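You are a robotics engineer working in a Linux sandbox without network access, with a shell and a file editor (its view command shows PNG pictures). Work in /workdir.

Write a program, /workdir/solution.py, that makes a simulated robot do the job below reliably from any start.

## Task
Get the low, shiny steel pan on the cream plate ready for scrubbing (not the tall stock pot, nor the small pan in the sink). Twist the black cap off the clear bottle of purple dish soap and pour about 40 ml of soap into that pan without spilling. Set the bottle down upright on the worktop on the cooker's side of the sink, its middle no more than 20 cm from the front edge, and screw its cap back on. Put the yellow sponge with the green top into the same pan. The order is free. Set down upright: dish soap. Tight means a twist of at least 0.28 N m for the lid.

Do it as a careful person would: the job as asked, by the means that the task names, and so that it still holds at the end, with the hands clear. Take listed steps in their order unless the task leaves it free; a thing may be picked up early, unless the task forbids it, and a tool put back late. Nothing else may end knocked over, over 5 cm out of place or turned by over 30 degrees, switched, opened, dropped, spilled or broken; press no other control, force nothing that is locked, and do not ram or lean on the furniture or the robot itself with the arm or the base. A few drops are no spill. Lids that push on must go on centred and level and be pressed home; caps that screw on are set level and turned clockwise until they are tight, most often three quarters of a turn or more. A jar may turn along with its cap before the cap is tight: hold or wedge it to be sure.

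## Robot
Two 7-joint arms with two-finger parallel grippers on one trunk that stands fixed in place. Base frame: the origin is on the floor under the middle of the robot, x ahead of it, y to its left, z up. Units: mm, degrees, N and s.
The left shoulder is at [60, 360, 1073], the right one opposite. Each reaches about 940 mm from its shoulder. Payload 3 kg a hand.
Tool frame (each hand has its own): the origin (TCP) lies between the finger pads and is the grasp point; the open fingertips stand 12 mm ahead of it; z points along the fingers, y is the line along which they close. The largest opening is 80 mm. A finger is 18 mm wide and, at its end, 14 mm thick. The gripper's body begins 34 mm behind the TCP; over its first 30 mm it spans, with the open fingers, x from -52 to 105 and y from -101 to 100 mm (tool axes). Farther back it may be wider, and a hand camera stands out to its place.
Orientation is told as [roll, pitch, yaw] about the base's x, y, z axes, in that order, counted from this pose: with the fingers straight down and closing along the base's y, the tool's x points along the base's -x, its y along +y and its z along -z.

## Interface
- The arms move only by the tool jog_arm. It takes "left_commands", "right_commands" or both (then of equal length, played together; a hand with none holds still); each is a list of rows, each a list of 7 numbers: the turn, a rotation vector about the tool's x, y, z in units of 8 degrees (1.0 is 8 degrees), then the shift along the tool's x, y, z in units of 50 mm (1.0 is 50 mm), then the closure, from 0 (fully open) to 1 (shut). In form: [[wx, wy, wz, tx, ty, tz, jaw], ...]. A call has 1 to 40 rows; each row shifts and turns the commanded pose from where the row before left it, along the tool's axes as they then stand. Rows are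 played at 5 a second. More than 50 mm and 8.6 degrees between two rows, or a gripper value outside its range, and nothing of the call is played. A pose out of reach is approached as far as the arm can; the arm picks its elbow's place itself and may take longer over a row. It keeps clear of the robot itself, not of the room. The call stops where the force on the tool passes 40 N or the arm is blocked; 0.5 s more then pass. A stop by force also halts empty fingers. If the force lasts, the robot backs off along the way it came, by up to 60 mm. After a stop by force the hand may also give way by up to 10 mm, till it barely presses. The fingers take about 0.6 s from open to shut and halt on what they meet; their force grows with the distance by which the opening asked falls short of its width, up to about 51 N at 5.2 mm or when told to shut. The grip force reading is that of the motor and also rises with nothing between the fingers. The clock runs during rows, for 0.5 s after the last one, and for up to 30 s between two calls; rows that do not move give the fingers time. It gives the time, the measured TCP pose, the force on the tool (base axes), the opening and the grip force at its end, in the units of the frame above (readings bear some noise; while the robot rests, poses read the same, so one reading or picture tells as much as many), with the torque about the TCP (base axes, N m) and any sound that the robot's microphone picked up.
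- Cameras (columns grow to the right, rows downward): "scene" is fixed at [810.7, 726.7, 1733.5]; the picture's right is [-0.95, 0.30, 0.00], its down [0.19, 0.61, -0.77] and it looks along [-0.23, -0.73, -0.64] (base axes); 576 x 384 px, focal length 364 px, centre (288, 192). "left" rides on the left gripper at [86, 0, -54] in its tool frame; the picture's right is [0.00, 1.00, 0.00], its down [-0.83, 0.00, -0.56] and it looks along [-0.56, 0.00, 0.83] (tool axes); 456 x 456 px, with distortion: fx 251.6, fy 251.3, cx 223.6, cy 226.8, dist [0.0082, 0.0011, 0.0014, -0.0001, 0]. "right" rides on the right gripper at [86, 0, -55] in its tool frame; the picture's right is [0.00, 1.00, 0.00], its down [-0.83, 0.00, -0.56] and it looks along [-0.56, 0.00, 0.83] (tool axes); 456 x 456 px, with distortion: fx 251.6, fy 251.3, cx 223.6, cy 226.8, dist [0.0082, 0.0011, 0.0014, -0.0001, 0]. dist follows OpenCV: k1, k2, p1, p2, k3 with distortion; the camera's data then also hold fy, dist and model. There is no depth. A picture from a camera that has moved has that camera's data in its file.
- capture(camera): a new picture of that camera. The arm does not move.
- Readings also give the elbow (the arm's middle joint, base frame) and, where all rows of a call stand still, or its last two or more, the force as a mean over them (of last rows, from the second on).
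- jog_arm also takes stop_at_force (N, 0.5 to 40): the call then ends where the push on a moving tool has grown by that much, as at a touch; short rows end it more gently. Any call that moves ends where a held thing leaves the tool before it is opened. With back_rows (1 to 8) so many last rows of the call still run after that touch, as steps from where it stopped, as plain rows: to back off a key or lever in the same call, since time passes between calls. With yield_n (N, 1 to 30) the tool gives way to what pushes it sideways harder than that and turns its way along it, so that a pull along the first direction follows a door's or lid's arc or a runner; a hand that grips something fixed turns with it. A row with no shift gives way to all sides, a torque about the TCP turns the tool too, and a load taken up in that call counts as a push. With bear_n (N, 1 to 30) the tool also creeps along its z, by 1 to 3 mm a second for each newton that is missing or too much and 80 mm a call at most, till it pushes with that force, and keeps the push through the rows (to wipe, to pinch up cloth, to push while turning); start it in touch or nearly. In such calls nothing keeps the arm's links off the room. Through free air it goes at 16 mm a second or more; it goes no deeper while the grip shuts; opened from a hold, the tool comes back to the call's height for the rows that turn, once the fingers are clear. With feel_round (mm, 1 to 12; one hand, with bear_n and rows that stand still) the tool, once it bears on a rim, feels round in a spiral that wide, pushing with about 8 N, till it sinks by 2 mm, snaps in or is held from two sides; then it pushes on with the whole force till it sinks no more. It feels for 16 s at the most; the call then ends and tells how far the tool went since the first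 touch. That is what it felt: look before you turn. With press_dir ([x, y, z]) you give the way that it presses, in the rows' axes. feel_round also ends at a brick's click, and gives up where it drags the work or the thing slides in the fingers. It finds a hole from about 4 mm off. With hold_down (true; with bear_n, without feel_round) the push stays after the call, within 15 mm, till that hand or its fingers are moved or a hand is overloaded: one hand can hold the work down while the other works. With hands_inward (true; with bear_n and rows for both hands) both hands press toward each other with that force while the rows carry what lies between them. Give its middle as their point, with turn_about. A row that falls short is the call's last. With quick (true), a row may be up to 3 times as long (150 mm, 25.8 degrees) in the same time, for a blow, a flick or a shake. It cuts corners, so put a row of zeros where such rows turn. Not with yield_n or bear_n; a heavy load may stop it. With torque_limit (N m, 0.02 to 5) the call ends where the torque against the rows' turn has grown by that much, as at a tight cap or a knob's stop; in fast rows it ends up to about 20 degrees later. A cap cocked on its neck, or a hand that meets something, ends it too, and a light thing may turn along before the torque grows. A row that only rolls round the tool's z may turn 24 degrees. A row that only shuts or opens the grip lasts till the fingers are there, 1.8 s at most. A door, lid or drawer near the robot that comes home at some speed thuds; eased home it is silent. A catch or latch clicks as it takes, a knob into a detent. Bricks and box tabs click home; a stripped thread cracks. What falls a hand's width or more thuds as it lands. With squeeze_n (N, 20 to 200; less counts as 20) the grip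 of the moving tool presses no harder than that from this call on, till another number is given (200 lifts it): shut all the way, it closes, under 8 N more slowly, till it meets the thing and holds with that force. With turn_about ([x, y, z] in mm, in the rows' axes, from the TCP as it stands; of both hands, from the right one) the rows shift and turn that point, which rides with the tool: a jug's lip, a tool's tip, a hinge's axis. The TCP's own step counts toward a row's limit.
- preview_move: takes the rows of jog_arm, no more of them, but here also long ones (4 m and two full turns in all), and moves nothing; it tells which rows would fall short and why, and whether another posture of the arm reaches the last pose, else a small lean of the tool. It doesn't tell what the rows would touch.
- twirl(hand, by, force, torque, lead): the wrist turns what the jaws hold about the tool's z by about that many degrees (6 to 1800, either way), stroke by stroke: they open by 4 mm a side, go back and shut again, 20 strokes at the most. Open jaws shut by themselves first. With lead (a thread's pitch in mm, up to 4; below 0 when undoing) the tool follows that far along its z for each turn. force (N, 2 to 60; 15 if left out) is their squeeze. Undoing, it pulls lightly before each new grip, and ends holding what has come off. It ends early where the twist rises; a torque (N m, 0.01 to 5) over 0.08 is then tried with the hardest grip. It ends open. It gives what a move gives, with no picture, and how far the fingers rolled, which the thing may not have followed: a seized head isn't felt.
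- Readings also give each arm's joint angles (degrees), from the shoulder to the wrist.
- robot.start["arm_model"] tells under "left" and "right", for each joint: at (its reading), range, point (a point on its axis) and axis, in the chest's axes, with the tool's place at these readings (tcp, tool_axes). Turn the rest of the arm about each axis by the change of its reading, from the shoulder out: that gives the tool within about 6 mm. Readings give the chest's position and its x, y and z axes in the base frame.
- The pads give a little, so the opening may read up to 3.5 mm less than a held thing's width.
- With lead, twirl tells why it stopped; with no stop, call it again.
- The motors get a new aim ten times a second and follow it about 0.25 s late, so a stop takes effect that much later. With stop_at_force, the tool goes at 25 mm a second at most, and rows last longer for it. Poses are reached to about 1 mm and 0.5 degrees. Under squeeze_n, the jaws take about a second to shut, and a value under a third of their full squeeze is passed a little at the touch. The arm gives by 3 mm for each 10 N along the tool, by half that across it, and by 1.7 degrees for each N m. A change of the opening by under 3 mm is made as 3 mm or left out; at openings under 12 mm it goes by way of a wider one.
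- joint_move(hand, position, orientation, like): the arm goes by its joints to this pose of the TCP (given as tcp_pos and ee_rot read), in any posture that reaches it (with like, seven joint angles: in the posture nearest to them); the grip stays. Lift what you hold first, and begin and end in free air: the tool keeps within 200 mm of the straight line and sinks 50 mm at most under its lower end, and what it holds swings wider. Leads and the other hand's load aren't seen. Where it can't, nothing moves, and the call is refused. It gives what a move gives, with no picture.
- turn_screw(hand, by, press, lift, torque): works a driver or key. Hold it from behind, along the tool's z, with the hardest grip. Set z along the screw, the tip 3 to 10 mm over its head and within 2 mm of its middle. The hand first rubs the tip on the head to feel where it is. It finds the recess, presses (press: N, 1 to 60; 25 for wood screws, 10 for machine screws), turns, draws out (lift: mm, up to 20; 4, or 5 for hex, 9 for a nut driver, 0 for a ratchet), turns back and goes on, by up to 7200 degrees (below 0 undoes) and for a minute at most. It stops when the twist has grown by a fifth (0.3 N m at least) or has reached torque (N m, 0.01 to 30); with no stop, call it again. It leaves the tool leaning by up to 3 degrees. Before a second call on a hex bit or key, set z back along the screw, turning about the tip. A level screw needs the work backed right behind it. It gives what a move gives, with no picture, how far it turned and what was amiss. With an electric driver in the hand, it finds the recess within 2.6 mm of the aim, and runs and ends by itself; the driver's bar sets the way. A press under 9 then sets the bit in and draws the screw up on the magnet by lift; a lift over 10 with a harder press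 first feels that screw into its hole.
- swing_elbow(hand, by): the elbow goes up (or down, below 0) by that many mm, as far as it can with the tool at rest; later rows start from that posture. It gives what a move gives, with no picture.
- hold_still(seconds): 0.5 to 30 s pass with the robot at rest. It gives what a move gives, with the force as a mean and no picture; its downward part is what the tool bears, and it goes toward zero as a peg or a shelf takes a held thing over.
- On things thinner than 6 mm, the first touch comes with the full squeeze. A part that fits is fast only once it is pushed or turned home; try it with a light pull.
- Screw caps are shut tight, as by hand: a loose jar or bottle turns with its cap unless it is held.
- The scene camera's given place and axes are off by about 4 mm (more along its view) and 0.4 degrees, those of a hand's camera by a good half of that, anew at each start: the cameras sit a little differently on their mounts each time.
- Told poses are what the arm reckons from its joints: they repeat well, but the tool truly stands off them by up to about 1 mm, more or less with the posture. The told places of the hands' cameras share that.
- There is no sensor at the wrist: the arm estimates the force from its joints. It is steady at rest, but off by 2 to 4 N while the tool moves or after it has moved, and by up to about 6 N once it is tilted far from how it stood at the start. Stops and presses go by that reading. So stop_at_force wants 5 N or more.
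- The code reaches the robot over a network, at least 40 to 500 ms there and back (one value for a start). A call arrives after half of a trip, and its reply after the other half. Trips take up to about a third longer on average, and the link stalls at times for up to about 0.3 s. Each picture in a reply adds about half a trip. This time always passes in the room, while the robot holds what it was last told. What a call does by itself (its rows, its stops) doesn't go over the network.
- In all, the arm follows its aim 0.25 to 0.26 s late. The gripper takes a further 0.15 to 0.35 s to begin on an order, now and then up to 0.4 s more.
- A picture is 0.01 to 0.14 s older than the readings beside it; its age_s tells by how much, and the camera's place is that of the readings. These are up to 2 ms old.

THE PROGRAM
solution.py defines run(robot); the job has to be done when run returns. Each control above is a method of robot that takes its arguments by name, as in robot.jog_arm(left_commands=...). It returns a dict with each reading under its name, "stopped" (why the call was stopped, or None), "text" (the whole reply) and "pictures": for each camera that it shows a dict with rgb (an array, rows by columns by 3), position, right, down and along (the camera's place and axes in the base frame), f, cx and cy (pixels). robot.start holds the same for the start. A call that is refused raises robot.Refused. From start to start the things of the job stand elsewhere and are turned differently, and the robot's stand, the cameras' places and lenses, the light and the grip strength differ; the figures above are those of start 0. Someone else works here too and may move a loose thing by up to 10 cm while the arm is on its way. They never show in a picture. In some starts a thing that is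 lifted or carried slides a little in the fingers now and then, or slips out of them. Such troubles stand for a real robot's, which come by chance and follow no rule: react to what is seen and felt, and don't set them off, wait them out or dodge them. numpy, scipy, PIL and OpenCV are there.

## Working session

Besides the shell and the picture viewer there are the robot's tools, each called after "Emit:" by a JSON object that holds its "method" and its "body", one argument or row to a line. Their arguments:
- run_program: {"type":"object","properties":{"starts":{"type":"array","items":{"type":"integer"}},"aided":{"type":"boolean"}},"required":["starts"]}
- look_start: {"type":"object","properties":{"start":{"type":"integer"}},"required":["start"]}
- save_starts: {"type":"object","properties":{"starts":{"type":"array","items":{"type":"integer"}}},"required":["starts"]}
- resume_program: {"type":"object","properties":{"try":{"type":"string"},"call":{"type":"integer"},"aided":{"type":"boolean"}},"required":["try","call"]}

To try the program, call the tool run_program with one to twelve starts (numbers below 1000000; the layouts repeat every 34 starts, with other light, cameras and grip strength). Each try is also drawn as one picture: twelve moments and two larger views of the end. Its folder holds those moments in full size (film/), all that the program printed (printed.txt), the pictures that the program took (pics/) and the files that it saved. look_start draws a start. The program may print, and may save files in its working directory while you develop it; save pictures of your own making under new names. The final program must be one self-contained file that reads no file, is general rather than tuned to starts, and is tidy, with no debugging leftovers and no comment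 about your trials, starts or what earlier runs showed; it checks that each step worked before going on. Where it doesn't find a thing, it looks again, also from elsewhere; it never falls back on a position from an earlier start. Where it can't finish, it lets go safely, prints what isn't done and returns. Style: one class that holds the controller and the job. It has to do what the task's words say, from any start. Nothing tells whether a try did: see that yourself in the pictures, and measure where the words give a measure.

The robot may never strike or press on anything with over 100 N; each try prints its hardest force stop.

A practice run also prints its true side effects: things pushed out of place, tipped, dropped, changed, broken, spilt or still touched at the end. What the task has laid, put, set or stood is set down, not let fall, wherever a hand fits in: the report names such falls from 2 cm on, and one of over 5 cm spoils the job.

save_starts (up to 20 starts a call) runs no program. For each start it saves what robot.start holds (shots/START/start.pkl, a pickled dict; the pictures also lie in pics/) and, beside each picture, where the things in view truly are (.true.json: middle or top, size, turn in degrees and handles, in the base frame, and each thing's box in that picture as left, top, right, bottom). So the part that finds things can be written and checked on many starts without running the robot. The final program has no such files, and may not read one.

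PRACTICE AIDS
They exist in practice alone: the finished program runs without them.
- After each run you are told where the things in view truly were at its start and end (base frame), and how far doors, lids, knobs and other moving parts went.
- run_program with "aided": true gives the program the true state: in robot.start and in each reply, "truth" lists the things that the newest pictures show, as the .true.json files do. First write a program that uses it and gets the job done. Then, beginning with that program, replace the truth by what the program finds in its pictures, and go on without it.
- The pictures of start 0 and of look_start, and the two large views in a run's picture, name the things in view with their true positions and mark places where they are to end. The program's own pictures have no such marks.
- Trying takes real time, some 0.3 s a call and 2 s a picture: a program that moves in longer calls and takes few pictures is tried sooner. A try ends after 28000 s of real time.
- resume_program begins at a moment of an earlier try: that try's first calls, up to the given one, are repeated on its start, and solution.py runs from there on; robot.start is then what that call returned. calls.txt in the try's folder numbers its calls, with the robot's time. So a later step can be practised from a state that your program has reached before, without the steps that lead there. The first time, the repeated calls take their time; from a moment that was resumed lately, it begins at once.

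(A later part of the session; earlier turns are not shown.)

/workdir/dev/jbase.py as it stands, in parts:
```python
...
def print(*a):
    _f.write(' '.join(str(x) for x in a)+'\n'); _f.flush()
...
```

```bash
cd /workdir && cat solution.py | sed -n 1,420p
```

```text
"""Get the steel pan ready for scrubbing: dose dish soap, recap the bottle, lay the sponge in.

The right hand carries the bottle by its cap to a spot beside the sink and works the cap.
The left hand holds the bottle from the side, pours, and at the end fetches the sponge.
Things are found by fitting their outlines to the hand cameras' pictures.
Units are mm, degrees, N, s and ml, in the base frame.
"""
import warnings
from itertools import product

import cv2
import numpy as np
from scipy.ndimage import gaussian_filter1d, map_coordinates
from scipy.optimize import minimize
from scipy.spatial.transform import Rotation

UP = np.array([0.0, 0.0, 1.0])
FINGERS_DOWN = np.diag([-1.0, 1.0, -1.0])
ROLL_SENSE = {"left": -1, "right": 1}       # how a roll about the tool's z turns the last joint
LEFT_SHOULDER = np.array([60.0, 360.0, 0.0])

WORKTOP = 900.0
SEARCH_AREA = (330, 1100, -560, 640)        # x from, x to, y from, y to
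PAN_FLOOR, PAN_RIM = WORKTOP + 18, WORKTOP + 101
PAN_RADIUS = 100.0
OVER_PAN = PAN_RIM + 90                     # left TCP, with the sponge clear of the rim
PAN_EDGES = {PAN_RIM: ((100.5, 1.0), (109.5, -0.8)),    # height: (radius, rise of the light outward)
             PAN_FLOOR: ((101.5, -1.0), (88.5, 0.4))}

BOTTLE_HALF_AXES = (48.7, 29.6)             # of the oval cavity
BOTTLE_WIDTH = 59.0                         # as the jaws read it
COLLAR, CAP_MIDDLE, MOUTH = 270.0, 289.0, 303.0     # heights above the bottle's foot
CAP_RADIUS = 17.0
CAP_GRIP = CAP_MIDDLE + 2                   # right TCP above the foot, holding the shut cap
BOTTLE_YAW = -75.0                          # of its long axis, which the left hand comes along
CAP_YAW = BOTTLE_YAW + 90
GRIP_HEIGHT, GRIP_SETBACK = 148.0, 16.0     # left TCP above the foot and short of the axis
THREAD_LEAD, CAP_TORQUE = 4.0, 0.42
SPONGE_COLOURS = {"green": 0.15, "yellow": 0.42}
SPONGE_PINCH = 42.0                         # the jaws' opening on the 60 mm wide foam

ENOUGH = 37.0                               # of the 40 ml asked; the last dip goes a little over
ML_PER_MM = np.pi * BOTTLE_HALF_AXES[0] * BOTTLE_HALF_AXES[1] / 1000
PUDDLE_DEPTH = 2.3                          # the soap lies on steel at least so thick
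DIP_REST = 10.0                             # between dips the bottle rests so far short of running out
DIP_YIELD = 0.105                           # ml a dip for each mm that the bottle was filled, once it runs
BRIM_LEVELS, BRIM_TILTS = (24, 41, 51.5, 75), (98, 96, 94, 90)  # tilt at which a fill runs out


def heading(yaw):
    return np.array([np.cos(np.radians(yaw)), np.sin(np.radians(yaw)), 0.0])


def turn(axis, angle):
    return Rotation.from_rotvec(np.multiply(axis, angle), degrees=True).as_matrix()


def hand_axes(yaw, lean=0.0, roll=0.0):
    """Fingers down and leaning toward the heading yaw, the camera on the other side; then rolled."""
    return turn(UP, yaw) @ turn([0, 1, 0], -lean) @ FINGERS_DOWN @ turn(UP, roll)


def wrap(angle, period=360):
    return (angle + period / 2) % period - period / 2


def at_height(point, z):
    return np.array([point[0], point[1], z], float)


def oval(centre, a, b=None, yaw=0.0):
    t = np.linspace(0, 2 * np.pi, 40, endpoint=False)[:, None]
    return centre + a * np.cos(t) * heading(yaw) + (b or a) * np.sin(t) * heading(yaw + 90)


def project(pic, points):
    rays = np.asarray(points, float) - pic["position"]
    depth = np.maximum(rays @ pic["along"], 1e-3)
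    x, y = rays @ pic["right"] / depth, rays @ pic["down"] / depth
    k1, k2, p1, p2, k3 = pic.get("dist", (0, 0, 0, 0, 0))
    r2 = np.minimum(x * x + y * y, 4)
    gain = 1 + r2 * (k1 + r2 * (k2 + r2 * k3))
    u = x * gain + 2 * p1 * x * y + p2 * (r2 + 2 * x * x)
    v = y * gain + 2 * p2 * x * y + p1 * (r2 + 2 * y * y)
    return np.stack([pic["f"] * u + pic["cx"], pic.get("fy", pic["f"]) * v + pic["cy"]], -1)


def sample(image, pixels):
    return map_coordinates(image, [pixels[..., 1], pixels[..., 0]], order=1, mode="nearest")


def plan_view(pic, channel, z, area, step=2.0):
    """A channel redrawn on the level plane at height z, where it is in view, and the grid."""
    x, y = np.meshgrid(np.arange(*area[:2], step), np.arange(*area[2:], step), indexing="ij")
    pixels = project(pic, np.dstack([x, y, np.full_like(x, z)]))
    seen = ((pixels > 1) & (pixels < np.array(pic[channel].shape[::-1]) - 2)).all(-1)
    return sample(pic[channel], pixels), seen, x, y


def square(centre, half):
    return centre[0] - half, centre[0] + half, centre[1] - half, centre[1] + half


def outline(pic, points, count=90):
    """Evenly spaced pixels, with outward normals, round the picture of a convex body."""
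    hull = cv2.convexHull(project(pic, points).astype(np.float32))[:, 0].astype(float)
    edges = np.roll(hull, -1, 0) - hull
    lengths = np.hypot(*edges.T) + 1e-9
    ends = np.cumsum(lengths)
    marks = (np.arange(count) + 0.5) / count * ends[-1]
    i = np.searchsorted(ends, marks)
    along = edges[i] / lengths[i, None]
    return hull[i] + along * (marks - ends[i] + lengths[i])[:, None], along[:, ::-1] * [1, -1]


def contrast(image, pixels, normals, scale, reach=1.0):
    """How much higher the image is just inside an outline than outside, from -1 to 1."""
    rise = sample(image, pixels - reach * normals) - sample(image, pixels + reach * normals)
    return np.tanh(rise / scale)


def climb(score, seeds, steps, keep=3):
    """The highest score reached from the best few seeds: (parameters, score)."""
    fits = [minimize(lambda x: -score(x), seed, method="Nelder-Mead",
                     options={"initial_simplex": np.vstack([seed, seed + np.diag(steps)]),
                              "xatol": 0.03, "fatol": 1e-3})
            for seed in sorted(np.array(seeds, float), key=score)[-keep:]]
    best = min(fits, key=lambda fit: fit.fun)
    return best.x, -best.fun


def grid(half, step):
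    marks = np.arange(-half, half + step / 2, step)
    return [np.array([x, y]) for x in marks for y in marks]


class SoapJob:
    """The controller of both arms, the finders and the steps of the job."""

    def __init__(self, robot):
        self.robot = robot
        self.state = robot.start
        self.jaw = {"left": 0.0, "right": 0.0}
        self.mount_error = {"left": np.zeros(3), "right": np.zeros(3)}
        self.calibrated = False
        self.pan = self.spot = self.sponge = self.bottle = self.full_level = None
        self.collar_bias = self.shut_cap_height = 0.0
        self.cap_as_taken = np.zeros(4)
        self.poured, self.dip_depth = 0.0, 1.0
        self.side_axes = np.column_stack([-UP, np.cross(heading(BOTTLE_YAW), -UP), heading(BOTTLE_YAW)])
        self.grip_opening = BOTTLE_WIDTH

    # ---------------------------------------------------------------- controller

    def call(self, control, **arguments):
        reply = getattr(self.robot, control)(**arguments)
        if "left_tcp_pos" in reply:
            self.state = reply
        return reply

    def pose(self, hand):
        axes = Rotation.from_euler("xyz", self.state[hand + "_ee_rot"], degrees=True).as_matrix()
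        return np.array(self.state[hand + "_tcp_pos"], float), axes @ FINGERS_DOWN

    def opening(self, hand):
        return self.state[hand + "_opening"]

    def play(self, hand, rows, **options):
        """Play rows of six numbers with the present grip; returns why it stopped, or None."""
        rows = [[*map(float, row), self.jaw[hand]] for row in rows]
        for first in range(0, len(rows), 40):
            reply = self.call("jog_arm", **{hand + "_commands": rows[first:first + 40]}, **options)
            if reply["stopped"]:
                return reply["stopped"]
        return None

    def move(self, hand, *waypoints, step=35.0, **options):
        """Go straight through (place, axes) waypoints, rolling the way that the wrist has room."""
        place, axes = self.pose(hand)
        wrist, sense = self.state[hand + "_joint angles"][6], ROLL_SENSE[hand]
        rows = []
        for goal, goal_axes in waypoints:
            normal = np.cross(axes[:, 2], goal_axes[:, 2])
            swing = np.degrees(np.arctan2(np.linalg.norm(normal), axes[:, 2] @ goal_axes[:, 2]))
            normal /= np.linalg.norm(normal) + 1e-12
            rest = (turn(normal, swing) @ axes).T @ goal_axes
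            roll = np.degrees(np.arctan2(rest[1, 0], rest[0, 0]))
            roll = sense * (wrap(wrist + sense * roll + 45) - 45 - wrist)
            wrist += sense * roll
            count = int(max(np.linalg.norm(goal - place) / step, np.hypot(swing, roll) / 7.5)) + 1
            start_axes = axes
            for share in np.arange(1, count + 1) / count:
                next_axes = turn(normal, swing * share) @ start_axes @ turn(UP, roll * share)
                twist = Rotation.from_matrix(axes.T @ next_axes).as_rotvec(degrees=True)
                rows.append([*twist / 8, *axes.T @ (goal - place) / count / 50])
                axes = next_axes
            place = goal
        return self.play(hand, rows, **options)

    def reach(self, hand, *waypoints, **options):
        """A move through free air that has to arrive."""
        stopped = self.move(hand, *waypoints, **options)
        if np.linalg.norm(self.pose(hand)[0] - waypoints[-1][0]) > 10:
            raise RuntimeError(f"the {hand} hand did not arrive ({stopped or 'out of reach'})")

    def shift(self, hand, offset, **options):
        place, axes = self.pose(hand)
        return self.move(hand, (place + offset, axes), **options)

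    def change_posture(self, hand, place, axes, like):
        with warnings.catch_warnings():
            warnings.simplefilter("ignore")     # Euler angles of a level hand are not unique
            angles = Rotation.from_matrix(axes @ FINGERS_DOWN).as_euler("xyz", degrees=True)
        self.call("joint_move", hand=hand, position=place.tolist(), orientation=angles.tolist(),
                  like=[float(angle) for angle in like])

    def grip(self, hand, closure, **options):
        self.jaw[hand] = float(closure)
        self.play(hand, [[0] * 6], **options)
        return self.opening(hand)

    def look(self, hand):
        return self.develop(hand, self.call("capture", camera=hand)["pictures"][hand])

    def develop(self, hand, raw):
        """A picture with its colour channels, and its camera's place put right."""
        pic = dict(raw, **{key: np.array(raw[key], float) for key in ("position", "right", "down", "along")})
        pic["position"] -= self.pose(hand)[1] @ self.mount_error[hand]
        red, green, blue = cv2.split(cv2.GaussianBlur(np.float32(raw["rgb"]), (0, 0), 0.7))
        grey = (red + green + blue) / 3
        pic["light"] = np.log(grey + 12)
        pic["purple"] = (0.3 * red + 0.7 * blue - green) / (grey + 60)
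        pic["green"] = (green - np.maximum(red, blue)) / (grey + 20)
        pic["yellow"] = (np.minimum(red, green) - blue) / (grey + 20)
        return pic

    def search(self, name, finder, pics, hand):
        """Run a finder on the given pictures, then on new ones from several places."""
        side = 1 if hand == "left" else -1
        places = [(470, 190, 0), (540, 250, -25), (420, 120, 20), (500, 330, -45)]
        found = finder(pics)
        while found is None and places:
            x, y, yaw = places.pop(0)
            place, axes = self.pose(hand)
            self.move(hand, (at_height(place, max(place[2], 1300)), axes))
            self.move(hand, (np.array([x, side * y, 1360.0]), hand_axes(side * yaw)))
            found = finder([self.look(hand)])
        if found is None:
            raise RuntimeError(f"the {name} is nowhere to be seen")
        return found

    # ---------------------------------------------------------------- finders

    def find_pan(self, pics, area=SEARCH_AREA):
        """The pan's axis, from the circles of its rim and of its floor at their heights."""
        dx, dy = np.meshgrid(*[np.arange(-120.0, 121, 2)] * 2, indexing="ij")
        radius = np.hypot(dx, dy) + 1e-6
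        votes = dict.fromkeys(PAN_EDGES, 0)
        for pic, (z, rings) in product(pics, PAN_EDGES.items()):
            mask = sum(rise * np.exp(-(radius - ring) ** 2 / 8) for ring, rise in rings)
            mask /= np.exp(-(radius - PAN_RADIUS) ** 2 / 8).sum() * len(pics)
            light, seen, x, y = plan_view(pic, "light", z, area)
            slopes = np.gradient(light)
            weight = seen / (np.hypot(*slopes) + 0.06)
            for slope, outward in zip(slopes, (dx / radius, dy / radius)):
                votes[z] += cv2.filter2D(slope * weight, -1, mask * outward, borderType=cv2.BORDER_CONSTANT)
        score = (votes[PAN_RIM] + np.abs(votes[PAN_FLOOR])) / 2     # the floor mirrors light or dark
        best = np.unravel_index(score.argmax(), score.shape)
        return np.array([x[best], y[best], PAN_FLOOR]) if score[best] > 0.255 else None

    def pan_stands(self, pic):
        """Whether a close picture shows the pan where it stood; if so, its place is taken from it."""
        pan = self.find_pan([pic], square(self.pan, 160))
        stands = pan is not None and np.linalg.norm(pan - self.pan) < 18
        if stands:
            self.pan = pan
        return stands

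    def find_spot(self, pics):
        """Where the bottle is to stand, from the worktop's front edge and the sink's near side."""
        def edge(area, axis):
            total = weight = 0
            for pic in pics:
                light, seen, _, _ = plan_view(pic, "light", WORKTOP, area)
                total = total + (np.clip(np.gradient(light, axis=axis), -0.15, 0.15) * seen).sum(1 - axis)
                weight = weight + seen.sum(1 - axis)
            profile = gaussian_filter1d(total / (weight + 30), 2)
            return area[2 * axis] + 2 * profile.argmax(), profile.max()

        x, y, _ = self.pan
        front, front_strength = edge((x - 520, x - 150, y - 500, y + 300), 0)
        sink, sink_strength = edge((front + 120, front + 400, y - 600, y - 170), 1)
        if min(front_strength, sink_strength) < 0.045:
            return None
        return np.array([front + 95, sink + 85, WORKTOP])

    @staticmethod
    def soap_outlines(pic, foot, yaw, level):
        """The outlines of all the soap in the upright bottle and of its surface."""
        floor = foot + 4 * UP
        surface = oval(floor + level * UP, *BOTTLE_HALF_AXES, yaw)
        bottom = oval(floor, *np.multiply(BOTTLE_HALF_AXES, 0.965), yaw)
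        return outline(pic, np.vstack([surface, bottom])), outline(pic, surface)

    def soap_score(self, pic, foot, yaw, level):
        whole, surface = self.soap_outlines(pic, foot, yaw, np.clip(level, 35, 70))
        return (contrast(pic["purple"], *whole, 0.1).mean() + np.abs(contrast(pic["purple"], *surface, 0.1)).mean()) / 2

    def find_soap(self, pics):
        """The bottle's foot and yaw, roughly, from the purple soap in it."""
        def score(fit):
            return np.mean([self.soap_score(pic, at_height(fit, WORKTOP), *fit[2:]) for pic in pics])

        blobs, seeds = 0, []
        for pic in pics:
            purple, seen, x, y = plan_view(pic, "purple", WORKTOP + 30, SEARCH_AREA, 4.0)
            blobs = blobs + seen * (cv2.GaussianBlur(purple, (0, 0), 4) - cv2.GaussianBlur(purple, (0, 0), 14))
        for _ in range(3):
            peak = np.unravel_index(blobs.argmax(), blobs.shape)
            seeds += [[x[peak] + dx, y[peak] + dy, yaw, 50] for dx, dy in grid(24, 8) for yaw in range(0, 180, 30)]
            blobs[np.hypot(x - x[peak], y - y[peak]) < 70] = -1
        fit, quality = climb(score, seeds, [3, 3, 8, 4], keep=8)
        return (at_height(fit, WORKTOP), fit[2]) if quality > 0.33 else None

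    def find_yaw(self, pic, cap):
        """The yaw of the bottle that stands under this cap."""
        def score(fit):
            return self.soap_score(pic, at_height(cap[:2] + fit[2:], WORKTOP), *fit[:2]) - fit[2:] @ fit[2:] / 1200

        seeds = [[yaw, level, 0, 0] for yaw in range(0, 180, 8) for level in (42, 50, 58)]
        fit, quality = climb(score, seeds, [4, 4, 2, 2], keep=4)
        return fit[0] if quality > 0.35 else None

    def find_level(self, pic, foot):
        """The depth of the soap in the standing bottle, from a low side view."""
        def score(fit):
            whole, surface = self.soap_outlines(pic, foot + fit[0] * pic["right"] + fit[1] * UP, BOTTLE_YAW, fit[2])
            near = surface[1][:, 1] < -0.5
            return (contrast(pic["purple"], *whole, 0.4).mean()
                    + contrast(pic["light"], *surface, 0.4)[near].mean() / 2)

        seeds = [[*offset, level] for offset in grid(6, 3) for level in range(16, 80, 2)]
        fit, quality = climb(score, seeds, [1, 1, 1], keep=5)
        return fit[2] if quality > 0.25 else None

    @staticmethod
    def cap_score(pic, middle, axes=np.eye(3)):
        """How well a black cylinder with a sheen on its top fits there."""
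        rim = oval(np.zeros(3), CAP_RADIUS)
        top, bottom = middle + (rim + 16.5 * UP) @ axes.T, middle + (rim - 17 * UP) @ axes.T
        top_pixel, bottom_pixel = project(pic, [top.mean(0), bottom.mean(0)])
        downward = (bottom_pixel - top_pixel) / np.linalg.norm(bottom_pixel - top_pixel)
        whole, face = outline(pic, np.vstack([top, bottom])), outline(pic, top, 50)
        outer = contrast(pic["light"], *whole, 0.4, 1.3)
        wall = (whole[0] - top_pixel) @ downward > 0
        inner = contrast(pic["light"], *face, 0.4, 1.3)[face[1] @ downward > 0.2]
        return (inner.mean() - outer[wall].mean() + np.abs(outer[~wall]).mean() / 2) / 2.5

    def find_cap(self, pic, foot):
        """The middle of the cap on a bottle that stands about there."""
        seeds = [foot + [*offset, CAP_MIDDLE + dz] for offset in grid(24, 2) for dz in (-3, 3)]
        middle, quality = climb(lambda fit: self.cap_score(pic, fit), seeds, [1, 1, 2], keep=6)
        return middle if quality > 0.45 and abs(middle[2] - WORKTOP - CAP_MIDDLE) < 12 else None

    def find_held_cap(self, pic, known=None):
        """The cap's offset from the right TCP in the tool's axes and its pitch; the known ones if they still fit."""
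        place, axes = self.pose("right")

        def score(fit):
            return self.cap_score(pic, place + axes @ fit[:3], axes @ turn([0, 1, 0], 180 + fit[3]))

        if known is None:
            seeds = [[x, 0, z, 0] for x, z in grid(7, 1)]
        else:
            seeds = [known + [x, 0, z + 4, pitch] for x, z in grid(12, 1.5) for pitch in range(-16, 17, 8)]
        fit, quality = climb(score, seeds, [1, 1, 1, 2], keep=6)
        if known is not None and score(known) > max(quality - 0.1, 0.45):
            return known
        return fit if quality > 0.45 else None

    def find_collar(self, pic, foot):
        """The foot of the open bottle, from the dark ring under its neck."""
        def score(xy):
            pixels, normals = outline(pic, oval(at_height(xy, WORKTOP + COLLAR), 15.0))
            sides = np.minimum(*[sample(pic["light"], pixels + reach * normals) for reach in (-4, 4)])
            return np.tanh((sides - sample(pic["light"], pixels)) / 0.4).mean()

        xy, quality = climb(score, [foot[:2] + offset for offset in grid(45, 1.5)], [1, 1])
        return at_height(xy, WORKTOP) - self.collar_bias if quality > 0.35 else None

    def find_sponge(self, pics):
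        """The middle of the sponge's top and the yaw of its long side, whichever face is up."""
        area, found = np.repeat(self.spot[:2], 2) + [-130, 380, -110, 640], []
        for pic, (colour, least) in product(pics, SPONGE_COLOURS.items()):
            channel, seen, x, y = plan_view(pic, colour, WORKTOP + 30, area)
            count, labels = cv2.connectedComponents(np.uint8((channel > least) & seen))
            for label in np.flatnonzero(np.bincount(labels.ravel(), minlength=count)[1:] > 700) + 1:
                cells = np.column_stack([x[labels == label], y[labels == label]])
                middle, (length, width), yaw = cv2.minAreaRect(np.float32(cells))
                if length < width:
                    length, width, yaw = width, length, yaw + 90
                misfit = abs(length - 90) + abs(width - 60) + abs(4 * len(cells) - 5400) / 100
                found.append((misfit, middle, yaw))
        if not found or min(found)[0] > 38:
            return None
        _, middle, yaw = min(found)
        return at_height(middle, WORKTOP + 32), yaw

    def sponge_in_pan(self, pic):
        pixels = project(pic, [self.pan + [x, y, 30] for x, y in grid(90, 5) if np.hypot(x, y) < PAN_RADIUS - 8])
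        return sum((sample(pic[colour], pixels) > least).mean() for colour, least in SPONGE_COLOURS.items()) > 0.08

    def holds_sponge(self, pic):
        """Whether the sponge's yellow end shows between the left pads."""
        place, axes = self.pose("left")
        pixels = project(pic, [place + axes @ [13, y, z] for y in (-12, 0, 12) for z in range(4, 29, 4)])
        return np.mean(sample(pic["yellow"], pixels) > 0.31) > 0.35

    def puddle_volume(self, pic):
        """The least soap that lies on the pan's floor, from its area."""
```

```bash
cd /workdir && cat solution.py | sed -n 420,851p
```

```text
        """The least soap that lies on the pan's floor, from its area."""
        purple, seen, x, y = plan_view(pic, "purple", PAN_FLOOR + 2, square(self.pan, 100), 1.0)
        radius = np.hypot(x - self.pan[0], y - self.pan[1])
        dry, core = np.percentile(purple[radius < 84], 10), np.percentile(purple[radius < 65], 95)
        wet = (purple > dry + max(0.18, 0.58 * (core - dry))) & seen & (radius < 82)
        count, labels = cv2.connectedComponents(np.uint8(wet))
        area = np.bincount(labels.ravel())[1:].max() if count > 1 else 0
        return area * PUDDLE_DEPTH / 1000

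    # ---------------------------------------------------------------- the bottle and its cap

    def survey(self):
        pics = [self.develop(hand, self.state["pictures"][hand]) for hand in ("left", "right")]
        self.pan = self.search("pan", self.find_pan, pics, "left")
        self.spot = self.search("worktop's edge", self.find_spot, pics, "right")
        self.sponge = self.search("sponge", self.find_sponge, pics, "left")
        self.bottle = self.search("bottle", self.find_soap, pics, "right")
        self.reach("left", (np.array([430.0, 280.0, 1330.0]), hand_axes(0)))

    def look_at_cap(self, foot, yaw):
        """Hover just over the cap; returns the picture and the cap's middle, or None for it."""
        hover, axes = foot + (CAP_MIDDLE + 42) * UP, hand_axes(yaw)
        if np.linalg.norm((hover - self.pose("right")[0])[:2]) > 40:
            self.move("right", (hover + 40 * UP, axes))
        self.reach("right", (hover, axes))
        pic = self.look("right")
        return pic, self.find_cap(pic, foot)

    def sight_bottle(self):
        """Find the capped bottle exactly and leave the right hand over it.

        A first look from aside sees the soap past the label, and so the bottle's yaw.
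        The second look, at another yaw of the hand, also shows how the camera sits.
        Both face away from the sink, where the black cap does not stand out."""
        for anew in (0, 20, -15, 35, 10):
            foot, yaw = self.bottle
            across = CAP_YAW + wrap(yaw - BOTTLE_YAW, 180)
            aside = across + (60 if across < CAP_YAW + 25 else -60) + anew
            pic, first = self.look_at_cap(foot, aside)
            yaw = None if first is None else self.find_yaw(pic, first)
            if yaw is not None:
                first_axes = self.pose("right")[1]
                second = self.look_at_cap(at_height(first, WORKTOP), aside + (60 if aside < 40 else -60))[1]
                if second is not None and self.calibrate((first_axes, first), (self.pose("right")[1], second), yaw):
                    return
            self.shift("right", 90 * UP)
            self.bottle = self.search("bottle", self.find_soap, [self.look("right")], "right")
        raise RuntimeError("the bottle's cap could not be made out")

    def calibrate(self, first, second, yaw):
        """From two views of the cap, fit the bottle's foot and, once, the camera's offset on the hand."""
        if self.calibrated:
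            self.bottle = at_height(second[1], WORKTOP), yaw
            return np.linalg.norm(first[1] - second[1]) < 6
        matrix = np.vstack([np.hstack([np.eye(3, 2), axes]) for axes, _ in (first, second)])
        seen = np.concatenate([cap - (WORKTOP + CAP_MIDDLE) * UP for _, cap in (first, second)])
        fit = np.linalg.lstsq(matrix, seen, rcond=None)[0]
        self.calibrated = np.linalg.norm(fit[2:]) < 10
        if self.calibrated:
            self.bottle, self.mount_error["right"] = (at_height(fit, WORKTOP), yaw), fit[2:]
        return self.calibrated

    def place_bottle(self):
        """Carry the bottle by its cap to its spot and turn it for the left hand."""
        for again in range(6):
            self.sight_bottle()
            foot, yaw = self.bottle
            askew = wrap(yaw - BOTTLE_YAW, 180)
            if again and np.linalg.norm(foot - self.spot) < 15 and abs(askew) < 12:
                return
            axes = hand_axes(CAP_YAW + askew)
            self.move("right", (foot + (CAP_MIDDLE + 42) * UP, axes))
            blocked = self.move("right", (foot + CAP_MIDDLE * UP, axes), step=10, stop_at_force=8)
            if not blocked and abs(self.grip("right", 1) - 2 * CAP_RADIUS) < 4:
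                carried = (CAP_MIDDLE + 15) * UP
                if not self.move("right", (foot + carried, axes), (self.spot + carried, hand_axes(CAP_YAW)), step=15):
                    self.move("right", (self.spot + CAP_MIDDLE * UP, hand_axes(CAP_YAW)), step=4, stop_at_force=6)
                place, axes = self.pose("right")
                self.bottle = at_height(place, WORKTOP), np.degrees(np.arctan2(axes[1, 1], axes[0, 1]))
            self.grip("right", 0)
            self.move("right", (at_height(self.pose("right")[0], WORKTOP + CAP_MIDDLE + 42), self.pose("right")[1]))
        raise RuntimeError("the bottle would not stand at its spot")

    def side_pose(self, foot, back=0.0, up=0.0):
        """The left hand's pose at the bottle's waist, or drawn back and up from it."""
        return foot + (GRIP_HEIGHT + up) * UP - (GRIP_SETBACK + back) * heading(BOTTLE_YAW), self.side_axes

    def clasp(self):
        """Slide the open left hand round the bottle and shut it; tells whether it has it."""
        blocked = self.move("left", self.side_pose(self.bottle[0]), step=8, stop_at_force=8)
        self.grip_opening = self.opening("left") if blocked else self.grip("left", 1)
        return abs(self.grip_opening - BOTTLE_WIDTH) < 2.5

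    def hold_bottle(self):
        """Stand the bottle at its spot and take it from the side with the left hand."""
        for _ in range(4):
            self.place_bottle()
            foot = self.bottle[0]
            self.full_level = self.full_level or self.measure_level()
            if self.full_level is None:
                continue
            self.change_posture("left", *self.side_pose(foot, 105, 80), like=[22, 15, 12, 125, 128, 55, -150])
            self.reach("left", self.side_pose(foot, 75, 10), step=25)
            _, cap = self.look_at_cap(foot, CAP_YAW)
            if cap is not None and np.linalg.norm((cap - foot)[:2]) < 4:
                self.move("left", self.side_pose(foot, 25), step=20)
                if self.clasp():
                    return
            self.leave_bottle()
        raise RuntimeError("the left hand could not take the bottle" if self.full_level else "its fill can't be seen")

    def leave_bottle(self):
        self.grip("left", 0)
        place, axes = self.pose("left")
        back = place - 90 * heading(BOTTLE_YAW) + 10 * UP
        self.reach("left", (back, axes), (back - 30 * heading(BOTTLE_YAW) + 110 * UP, axes), step=25)

    def twirl(self, sense, ending, **options):
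        """Turn the cap, clockwise for sense 1, until the reply tells of that ending; a jam is not forced."""
        for _ in range(3):
            reply = self.call("twirl", hand="right", by=720 * sense, lead=THREAD_LEAD * sense, **options)
            stopped = reply["stopped"] or ""
            if ending in stopped or "too hard" in stopped:
                return ending in stopped
        return False

    def take_cap_off(self):
        """Twist the cap off and lift it, again if it drops back; returns the bottle's foot as the fingers found it."""
        loose = False
        for _ in range(3):
            _, cap = self.look_at_cap(self.bottle[0], CAP_YAW)
            if cap is None:
                raise RuntimeError("the cap is not on the held bottle")
            self.shut_cap_height = self.shut_cap_height or cap[2]
            place = at_height(cap, WORKTOP + CAP_GRIP + cap[2] - self.shut_cap_height)
            self.grip("right", 0.3)
            self.move("right", (place, hand_axes(CAP_YAW)), step=10, stop_at_force=8)
            if loose:
                self.grip("right", 1)
            else:
                loose = self.twirl(-1, "come off", force=45)
            if loose:
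                self.jaw["right"] = 1.0
                foot = at_height((cap + self.pose("right")[0]) / 2, WORKTOP)
                if not self.shift("right", 36 * UP, step=8) and self.has_cap():
                    return foot
            self.grip("right", 0)
        raise RuntimeError("the cap would not come off")

    def unscrew(self):
        """Open the bottle, and learn how the neck and the cap look when both are where they belong."""
        foot = self.take_cap_off()
        self.bottle, self.collar_bias = (foot, BOTTLE_YAW), 0.0
        held = self.find_held_cap(self.sight_neck())
        self.cap_as_taken = held if held is not None and np.abs(held).max() < 6.5 else np.zeros(4)
        self.bottle, self.collar_bias = (foot, BOTTLE_YAW), self.bottle[0] - foot

    def has_cap(self):
        return self.jaw["right"] == 1 and abs(self.opening("right") - 2 * CAP_RADIUS) < 5

    def sight_neck(self):
        """Look where the open bottle stands, from so high that a cap sunk in the fingers clears it."""
        for ahead, outward in ((0, 0), (15, 25), (0, -25), (-15, 40)):
            foot = self.bottle[0] + ahead * heading(CAP_YAW) + outward * heading(BOTTLE_YAW)
            self.reach("right", (foot + (CAP_GRIP + 70) * UP, hand_axes(CAP_YAW)))
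            pic = self.look("right")
            collar = self.find_collar(pic, self.bottle[0])
            if collar is not None:
                self.bottle = collar, BOTTLE_YAW
                return pic
        raise RuntimeError("the bottle's neck could not be made out")

    def cap_slide(self, pic):
        """How far the cap has slid in the fingers since it came off: along x, y and z, and in pitch."""
        if not self.has_cap():
            raise RuntimeError("the cap is no longer in the hand")
        now = self.find_held_cap(pic, self.cap_as_taken)
        return np.zeros(4) if now is None else now - self.cap_as_taken

    def seat_cap(self):
        """Lower the cap over the neck until it rests on the thread; from the rim it feels its way in."""
        for _ in range(4):
            along, _, deep, pitch = slide = self.cap_slide(self.sight_neck())
            axes = hand_axes(CAP_YAW) @ turn([0, 1, 0], -pitch * (abs(pitch) > 3))
            nominal = self.bottle[0] + CAP_GRIP * UP
            shut = nominal - axes @ [along, 0, deep]
            self.move("right", (shut + 40 * UP, axes))
            self.move("right", (shut - 3 * UP, axes), step=3, stop_at_force=6)
            if self.pose("right")[0][2] > shut[2] + 13:
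                self.play("right", [[0] * 6] * 2, bear_n=8, feel_round=5)
                self.move("right", (at_height(self.pose("right")[0], shut[2] - 3), axes), step=3, stop_at_force=6)
            if self.pose("right")[0][2] < shut[2] + 13:
                if slide.any():
                    self.grip("right", 0.35)
                    self.move("right", (nominal + 4 * UP, hand_axes(CAP_YAW)), step=4, stop_at_force=8)
                return
            self.move("right", (shut + 45 * UP, axes), step=10)
        raise RuntimeError("the cap would not go onto the neck")

    def screw_on(self):
        """Turn the cap tight and see that it is as far down as it was; if not, begin anew."""
        for retry in range(3):
            if retry:
                self.unscrew()
            self.seat_cap()
            tight = self.twirl(1, "twist", force=30, torque=CAP_TORQUE)
            self.grip("right", 0)
            self.shift("right", 42 * UP, step=15)
            _, cap = self.look_at_cap(self.bottle[0], CAP_YAW)
            if tight and cap is not None and cap[2] < self.shut_cap_height + 1.8:
                return
        raise RuntimeError("the cap would not go tight")

    def let_go(self):
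        """Draw both hands away from the bottle; a cap still in the hand is stood on the worktop."""
        foot = self.bottle[0]
        if np.linalg.norm(self.pose("left")[0] - self.side_pose(foot)[0]) < 100:
            self.leave_bottle()
        if self.has_cap() and self.pose("right")[0][2] > WORKTOP + CAP_GRIP + 25:
            beside, axes = self.spot + [-50, 140, 0], hand_axes(BOTTLE_YAW)
            self.reach("left", (self.spot + [-60, 480, 330], self.side_axes))
            self.reach("right", (foot + 390 * UP, hand_axes(CAP_YAW)), (beside + 390 * UP, axes),
                       (beside + 70 * UP, axes))
            self.move("right", (beside + 15 * UP, axes), step=4, stop_at_force=6)
        self.grip("right", 0)
        place, axes = self.pose("right")
        self.move("right", (at_height(place, WORKTOP + 390), axes))
        self.reach("right", (self.spot + [-100, -170, 430], hand_axes(CAP_YAW)))

    # ---------------------------------------------------------------- pouring

    def right_aside(self):
        return self.spot + [20, -160, CAP_MIDDLE + 50], hand_axes(CAP_YAW + 15)

    def measure_level(self):
        """Bring the right camera down beside the standing bottle and read the soap's depth, if it can."""
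        foot = self.bottle[0]
        view, axes = foot + [-25, -150, 118], hand_axes(75, 45)
        self.reach("right", self.right_aside(), (view + [0, -15, 110], axes), (view, axes))
        level = self.find_level(self.look("right"), foot)
        if level is None:
            self.reach("right", (view + [-25, 0, 10], axes))
            level = self.find_level(self.look("right"), foot)
        self.reach("right", (view + [0, -15, 110], axes), self.right_aside())
        return level

    def pour_pose(self, tilt):
        """The left hand's pose that has the mouth over the pan once the bottle lies level."""
        foot = self.pan - (MOUTH - GRIP_HEIGHT + 3) * heading(CAP_YAW) - 4 * heading(BOTTLE_YAW)
        place, axes = self.side_pose(at_height(foot, WORKTOP), up=np.interp(tilt, [45, 85], [50, 27]))
        return place, turn(heading(BOTTLE_YAW), -tilt) @ axes

    def watch_poses(self):
        """The right hand's way in to where its camera looks down into the pan."""
        watch, axes = self.pan + [-28, -151, 202], hand_axes(65, 55, 150)
        return (watch + [-70, -60, 90], axes), (watch, axes)

    def bottle_slid(self):
        """The oval bottle is narrower wherever else the jaws get to on it."""
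        return abs(self.opening("left") - self.grip_opening) > 1.8

    def watch_pan(self):
        """Carry the lifted bottle to short of the pan, and bring the right camera to look into the pan."""
        for _ in range(4):
            place, axes = self.pour_pose(0)
            self.reach("left", (place - 100 * heading(CAP_YAW), axes), step=20)
            self.reach("right", self.right_aside(), *self.watch_poses())
            pic = self.look("right")
            if self.pan_stands(pic):
                return
            self.reach("right", self.watch_poses()[0], self.right_aside())
            self.pan = self.search("pan", self.find_pan, [pic], "right")
        raise RuntimeError("the pan could not be made out from close by")

    def dip(self):
        """Dip the level bottle briefly past its brim, deeper each time, until the dose is nearly out."""
        rest = np.interp(self.full_level, BRIM_LEVELS, BRIM_TILTS) - DIP_REST
        self.reach("left", *[self.pour_pose(tilt) for tilt in (0, 45, rest)])
        while self.dip_depth < 11:
            pic = self.look("right")
            self.poured = max(self.poured, self.puddle_volume(pic))
            if self.poured > ENOUGH or self.bottle_slid() or not self.pan_stands(pic):
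                return
            roll = np.array([0, 0, (DIP_REST + self.dip_depth) / 8, 0, 0, 0])
            self.play("left", [-roll] + [0 * roll] * 3 + [roll])
            self.call("hold_still", seconds=1.5)
            if self.poured > 4 or self.dip_depth > 4.5:
                self.poured += DIP_YIELD * self.full_level
            self.dip_depth += 0.5 if self.poured < 2 else 0.3

    def pour(self):
        """Lift the bottle, pour what is still short unless it slides in the jaws, and stand it at its spot."""
        try:
            self.move("left", self.side_pose(self.bottle[0], up=44), step=12)
            for step in (self.watch_pan, self.dip):
                if self.poured <= ENOUGH and not self.bottle_slid():
                    step()
        finally:
            if self.pose("left")[1][2, 0] > -0.95:
                self.move("left", self.pour_pose(80))
                self.call("hold_still", seconds=2)
                self.move("left", self.pour_pose(45), self.pour_pose(0))
            if np.linalg.norm(self.pose("right")[0] - self.right_aside()[0]) > 20:
                self.move("right", self.watch_poses()[0], self.right_aside())
            self.move("left", self.side_pose(self.spot, up=44), step=20)
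            self.move("left", self.side_pose(self.spot, up=-6), step=3, stop_at_force=10)
            self.bottle = self.spot, BOTTLE_YAW

    def dose(self):
        """Pour and measure by the level left, until the dose is out and the bottle stands at its spot."""
        for _ in range(10):
            self.reach("right", self.right_aside())
            self.pour()
            self.grip("left", 0.1)
            self.sight_neck()
            level = self.measure_level()
            if not self.clasp():
                raise RuntimeError("the left hand could not take the bottle again")
            if level:
                self.poured += 0.6 * ((self.full_level - level) * ML_PER_MM - self.poured)
            if self.poured > ENOUGH and np.linalg.norm(self.bottle[0] - self.spot) < 20:
                print(f"Poured {self.poured:.0f} ml.")
                return
        raise RuntimeError(f"given up at {self.poured:.0f} ml")

    # ---------------------------------------------------------------- the sponge

    def sponge_grasp(self):
        """The pose at the end of the sponge that lies away from the bottle."""
        top, yaw = self.sponge
        if heading(yaw) @ (top - self.spot) > 0:
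            yaw += 180
        return top - 32 * heading(yaw) - 6 * UP, hand_axes(yaw, 12)

    def pick_sponge(self):
        """Look at the sponge from close by, pinch it lightly and lift it."""
        for _ in range(6):
            place, axes = self.sponge_grasp()
            self.reach("left", (at_height(place, WORKTOP + 170), axes), (place + 66 * UP, axes))
            expected, self.sponge = self.sponge, self.find_sponge([self.look("left")])
            if self.sponge is None:
                self.shift("left", 170 * UP)
                self.sponge = self.search("sponge", self.find_sponge, [self.look("left")], "left")
            elif np.linalg.norm(self.sponge[0] - expected[0]) < 15:
                place, axes = self.sponge_grasp()
                self.move("left", (place + 40 * UP, axes))
                if not self.move("left", (place, axes), step=10, stop_at_force=8):
                    self.grip("left", 1 - SPONGE_PINCH / 80)
                    if not self.shift("left", 70 * UP, step=15) and self.holds_sponge(self.look("left")):
                        return
                    self.move("left", (place, axes), step=10, stop_at_force=8)
                self.grip("left", 0)
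                self.move("left", (place + 66 * UP, axes))
        raise RuntimeError("the sponge could not be picked up")

    def pan_pose(self, short, z, slant=True):
        """The left hand so far short of the pan's axis; it slants, since its body is wider than the pan."""
        outward = self.pan - LEFT_SHOULDER
        yaw = np.degrees(np.arctan2(outward[1], outward[0]))
        lean = np.interp(np.linalg.norm(outward[:2]), [870, 915], [27, 35])
        return at_height(self.pan - short * heading(yaw), z), hand_axes(yaw, lean * slant, 180)

    def carry_sponge(self):
        """Bring the sponge over the pan, as that stands now; False if the sponge was lost on the way."""
        for _ in range(4):
            place, axes = self.pose("left")
            stopped = self.move("left", (at_height(place, max(place[2], OVER_PAN)), axes),
                                self.pan_pose(250, OVER_PAN, slant=False), self.pan_pose(8, OVER_PAN))
            pic = self.look("left")
            if stopped and not self.holds_sponge(pic):
                return False
            if not stopped and self.pan_stands(pic):
                return True
            self.pan = self.search("pan", self.find_pan, [pic], "left")
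        raise RuntimeError("the hand did not get over the pan")

    def lower_sponge(self):
        """Let the sponge go with its free end on the pan's floor and draw back; tells whether it lies there."""
        self.move("left", self.pan_pose(8, PAN_RIM + 25), step=15)
        self.move("left", self.pan_pose(8, PAN_RIM - 22), step=3, stop_at_force=6)
        self.grip("left", 0.12)
        self.move("left", self.pan_pose(12, PAN_RIM + 30), self.pan_pose(50, OVER_PAN), step=20)
        pic = self.look("left")
        self.reach("left", self.pan_pose(250, OVER_PAN + 120))
        return self.sponge_in_pan(pic)

    def lay_sponge(self):
        lookout = at_height(self.sponge[0] + [0, 60, 0], WORKTOP + 230)
        self.change_posture("left", lookout, hand_axes(-30), like=[15, 0, 10, 120, 0, 60, 0])
        for _ in range(4):
            self.pick_sponge()
            if self.carry_sponge() and self.lower_sponge():
                return
            self.grip("left", 0)
            self.sponge = self.search("sponge", self.find_sponge, [], "left")
            if np.linalg.norm(self.sponge[0] - self.pan) < PAN_RADIUS:
                return
        raise RuntimeError("the sponge did not get into the pan")

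    def put_sponge_back(self):
        """Lay a sponge that is still in the hand down where it was."""
        if self.jaw["left"] > 0.3:
            (now, held_axes), (place, axes) = self.pose("left"), self.sponge_grasp()
            self.move("left", (at_height(now, max(now[2], OVER_PAN)), held_axes), (at_height(place, OVER_PAN), axes))
            self.move("left", (place, axes), step=10, stop_at_force=8)
            self.grip("left", 0)
            self.shift("left", 200 * UP)

    # ---------------------------------------------------------------- the job

    def attempt(self, step, task):
        try:
            step()
        except (RuntimeError, self.robot.Refused) as trouble:
            print(f"Not done: {task} ({trouble}).")
            return False
        return True

    def work(self):
        if not self.attempt(self.survey, "the whole job"):
            return
        if (self.attempt(self.hold_bottle, "placing the bottle and pouring")
                and self.attempt(self.unscrew, "opening the bottle and pouring")):
            self.attempt(self.dose, "pouring the soap")
            self.attempt(self.screw_on, "screwing the cap on")
        if self.attempt(self.let_go, "clearing the hands, and the sponge"):
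            if not self.attempt(self.lay_sponge, "putting the sponge in the pan"):
                self.attempt(self.put_sponge_back, "laying the sponge down")


def run(robot):
    SoapJob(robot).work()
```

View /workdir/dev/sheet.png

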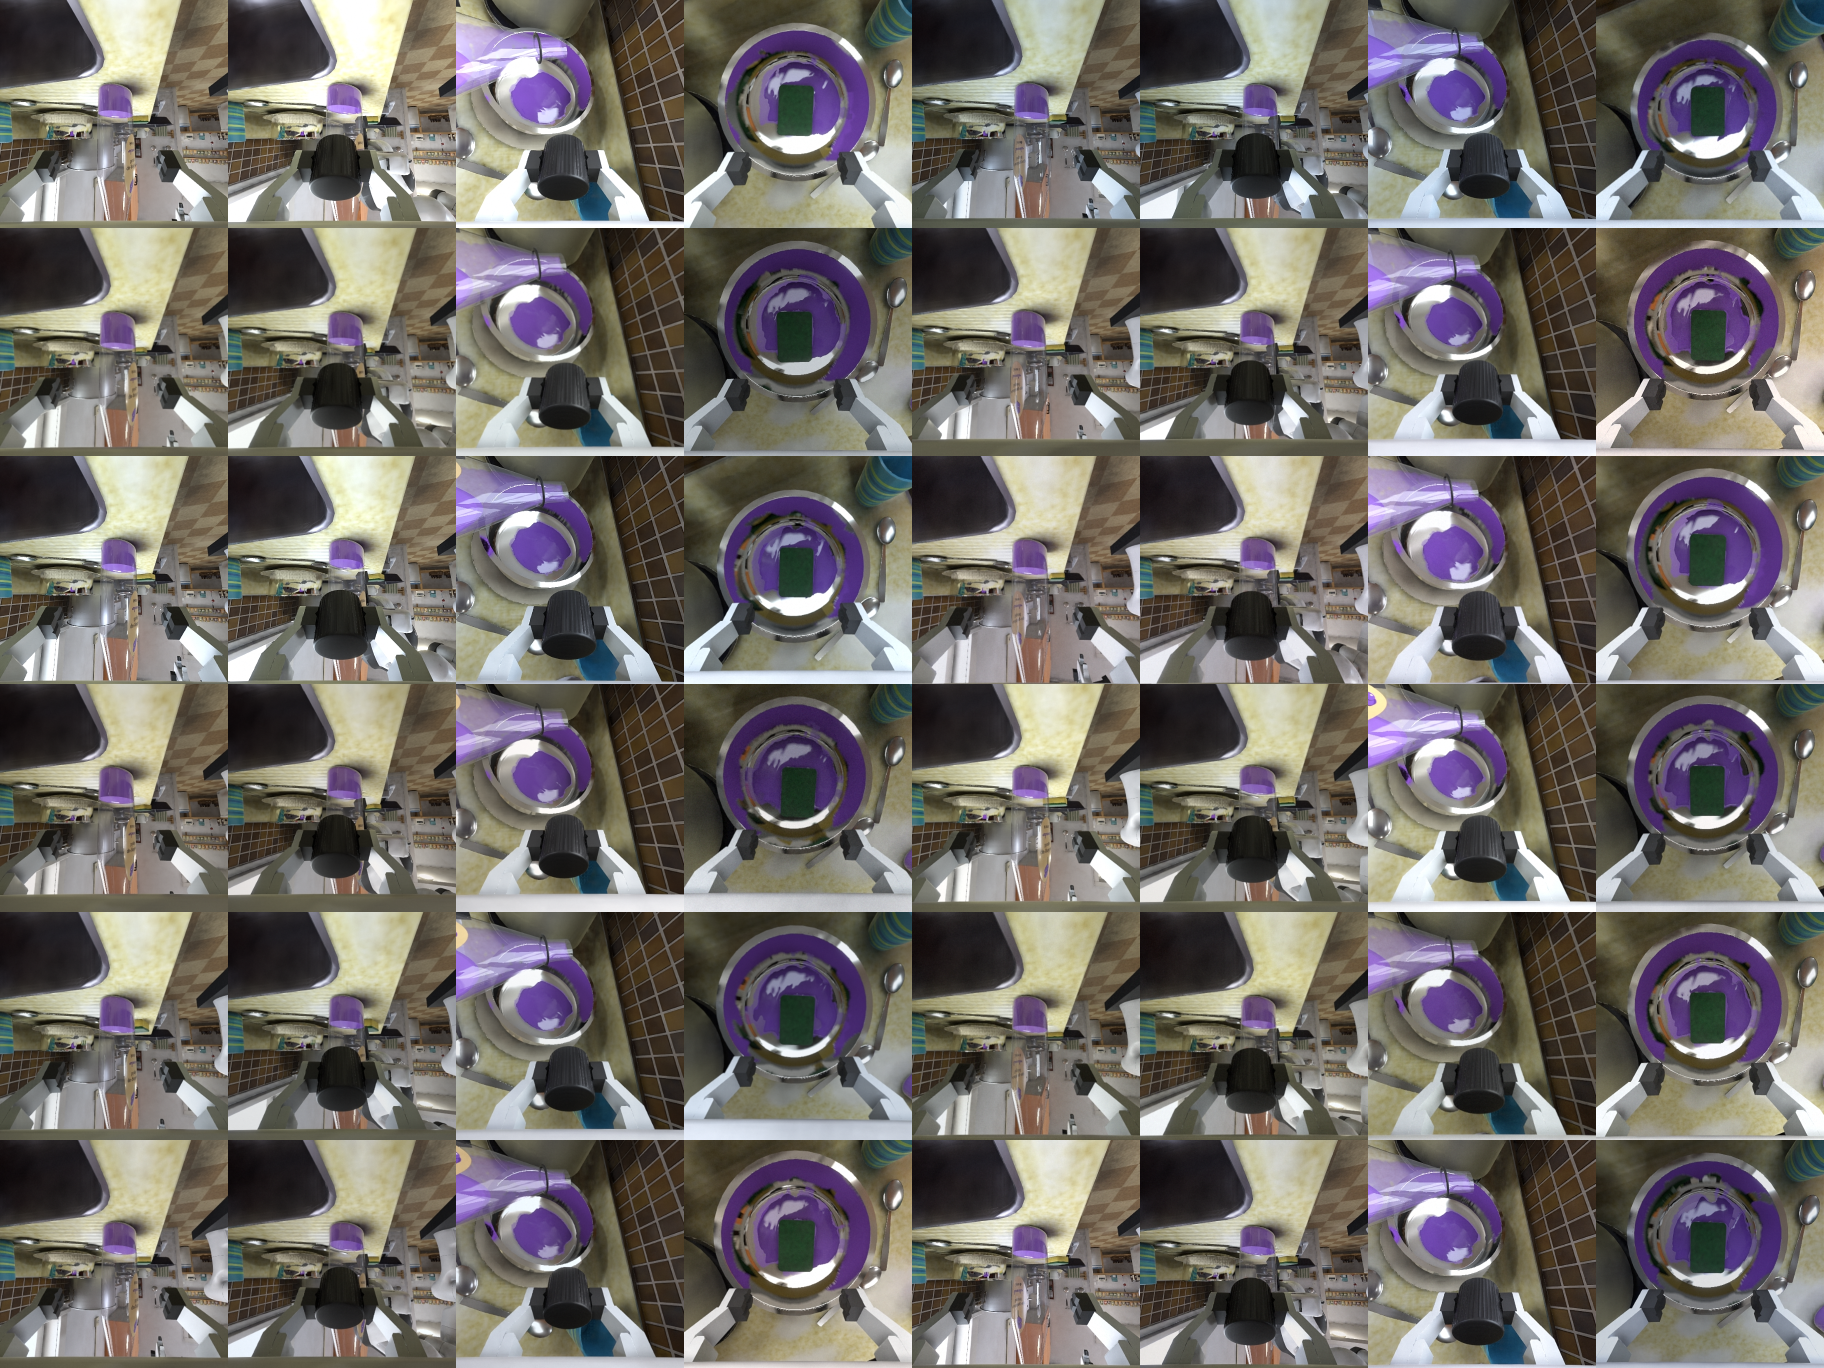

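```bash
cd /workdir && python -c "
used=[51022, 52283, 53533, 54778, 56046, 57318, 58550, 59836, 61084, 62349, 63604, 64849]
u=sorted(s%34 for s in used); print(u)
rest=[l for l in range(34) if l not in u]; print(rest)
out=[]
for i,l in enumerate(rest):
    s=70000+i*1213
    s+= (l-s)%34
    out.append(s)
print(out[:11]); print(out[11:])
"; ls runs | tail -15
```

```text
[2, 4, 11, 14, 17, 20, 22, 24, 25, 27, 28, 30]
[0, 1, 3, 5, 6, 7, 8, 9, 10, 12, 13, 15, 16, 18, 19, 21, 23, 26, 29, 31, 32, 33]
[70006, 71231, 72457, 73649, 74874, 76065, 77290, 78515, 79706, 80932, 82157]
[83349, 84574, 85800, 86991, 88217, 89409, 90636, 91863, 93055, 94280, 95505]
043_start37002
043_start37006
044_start37035
045_start51022
045_start52283
045_start53533
045_start54778
045_start56046
045_start57318
045_start58550
045_start59836
045_start61084
045_start62349
045_start63604
045_start64849
```

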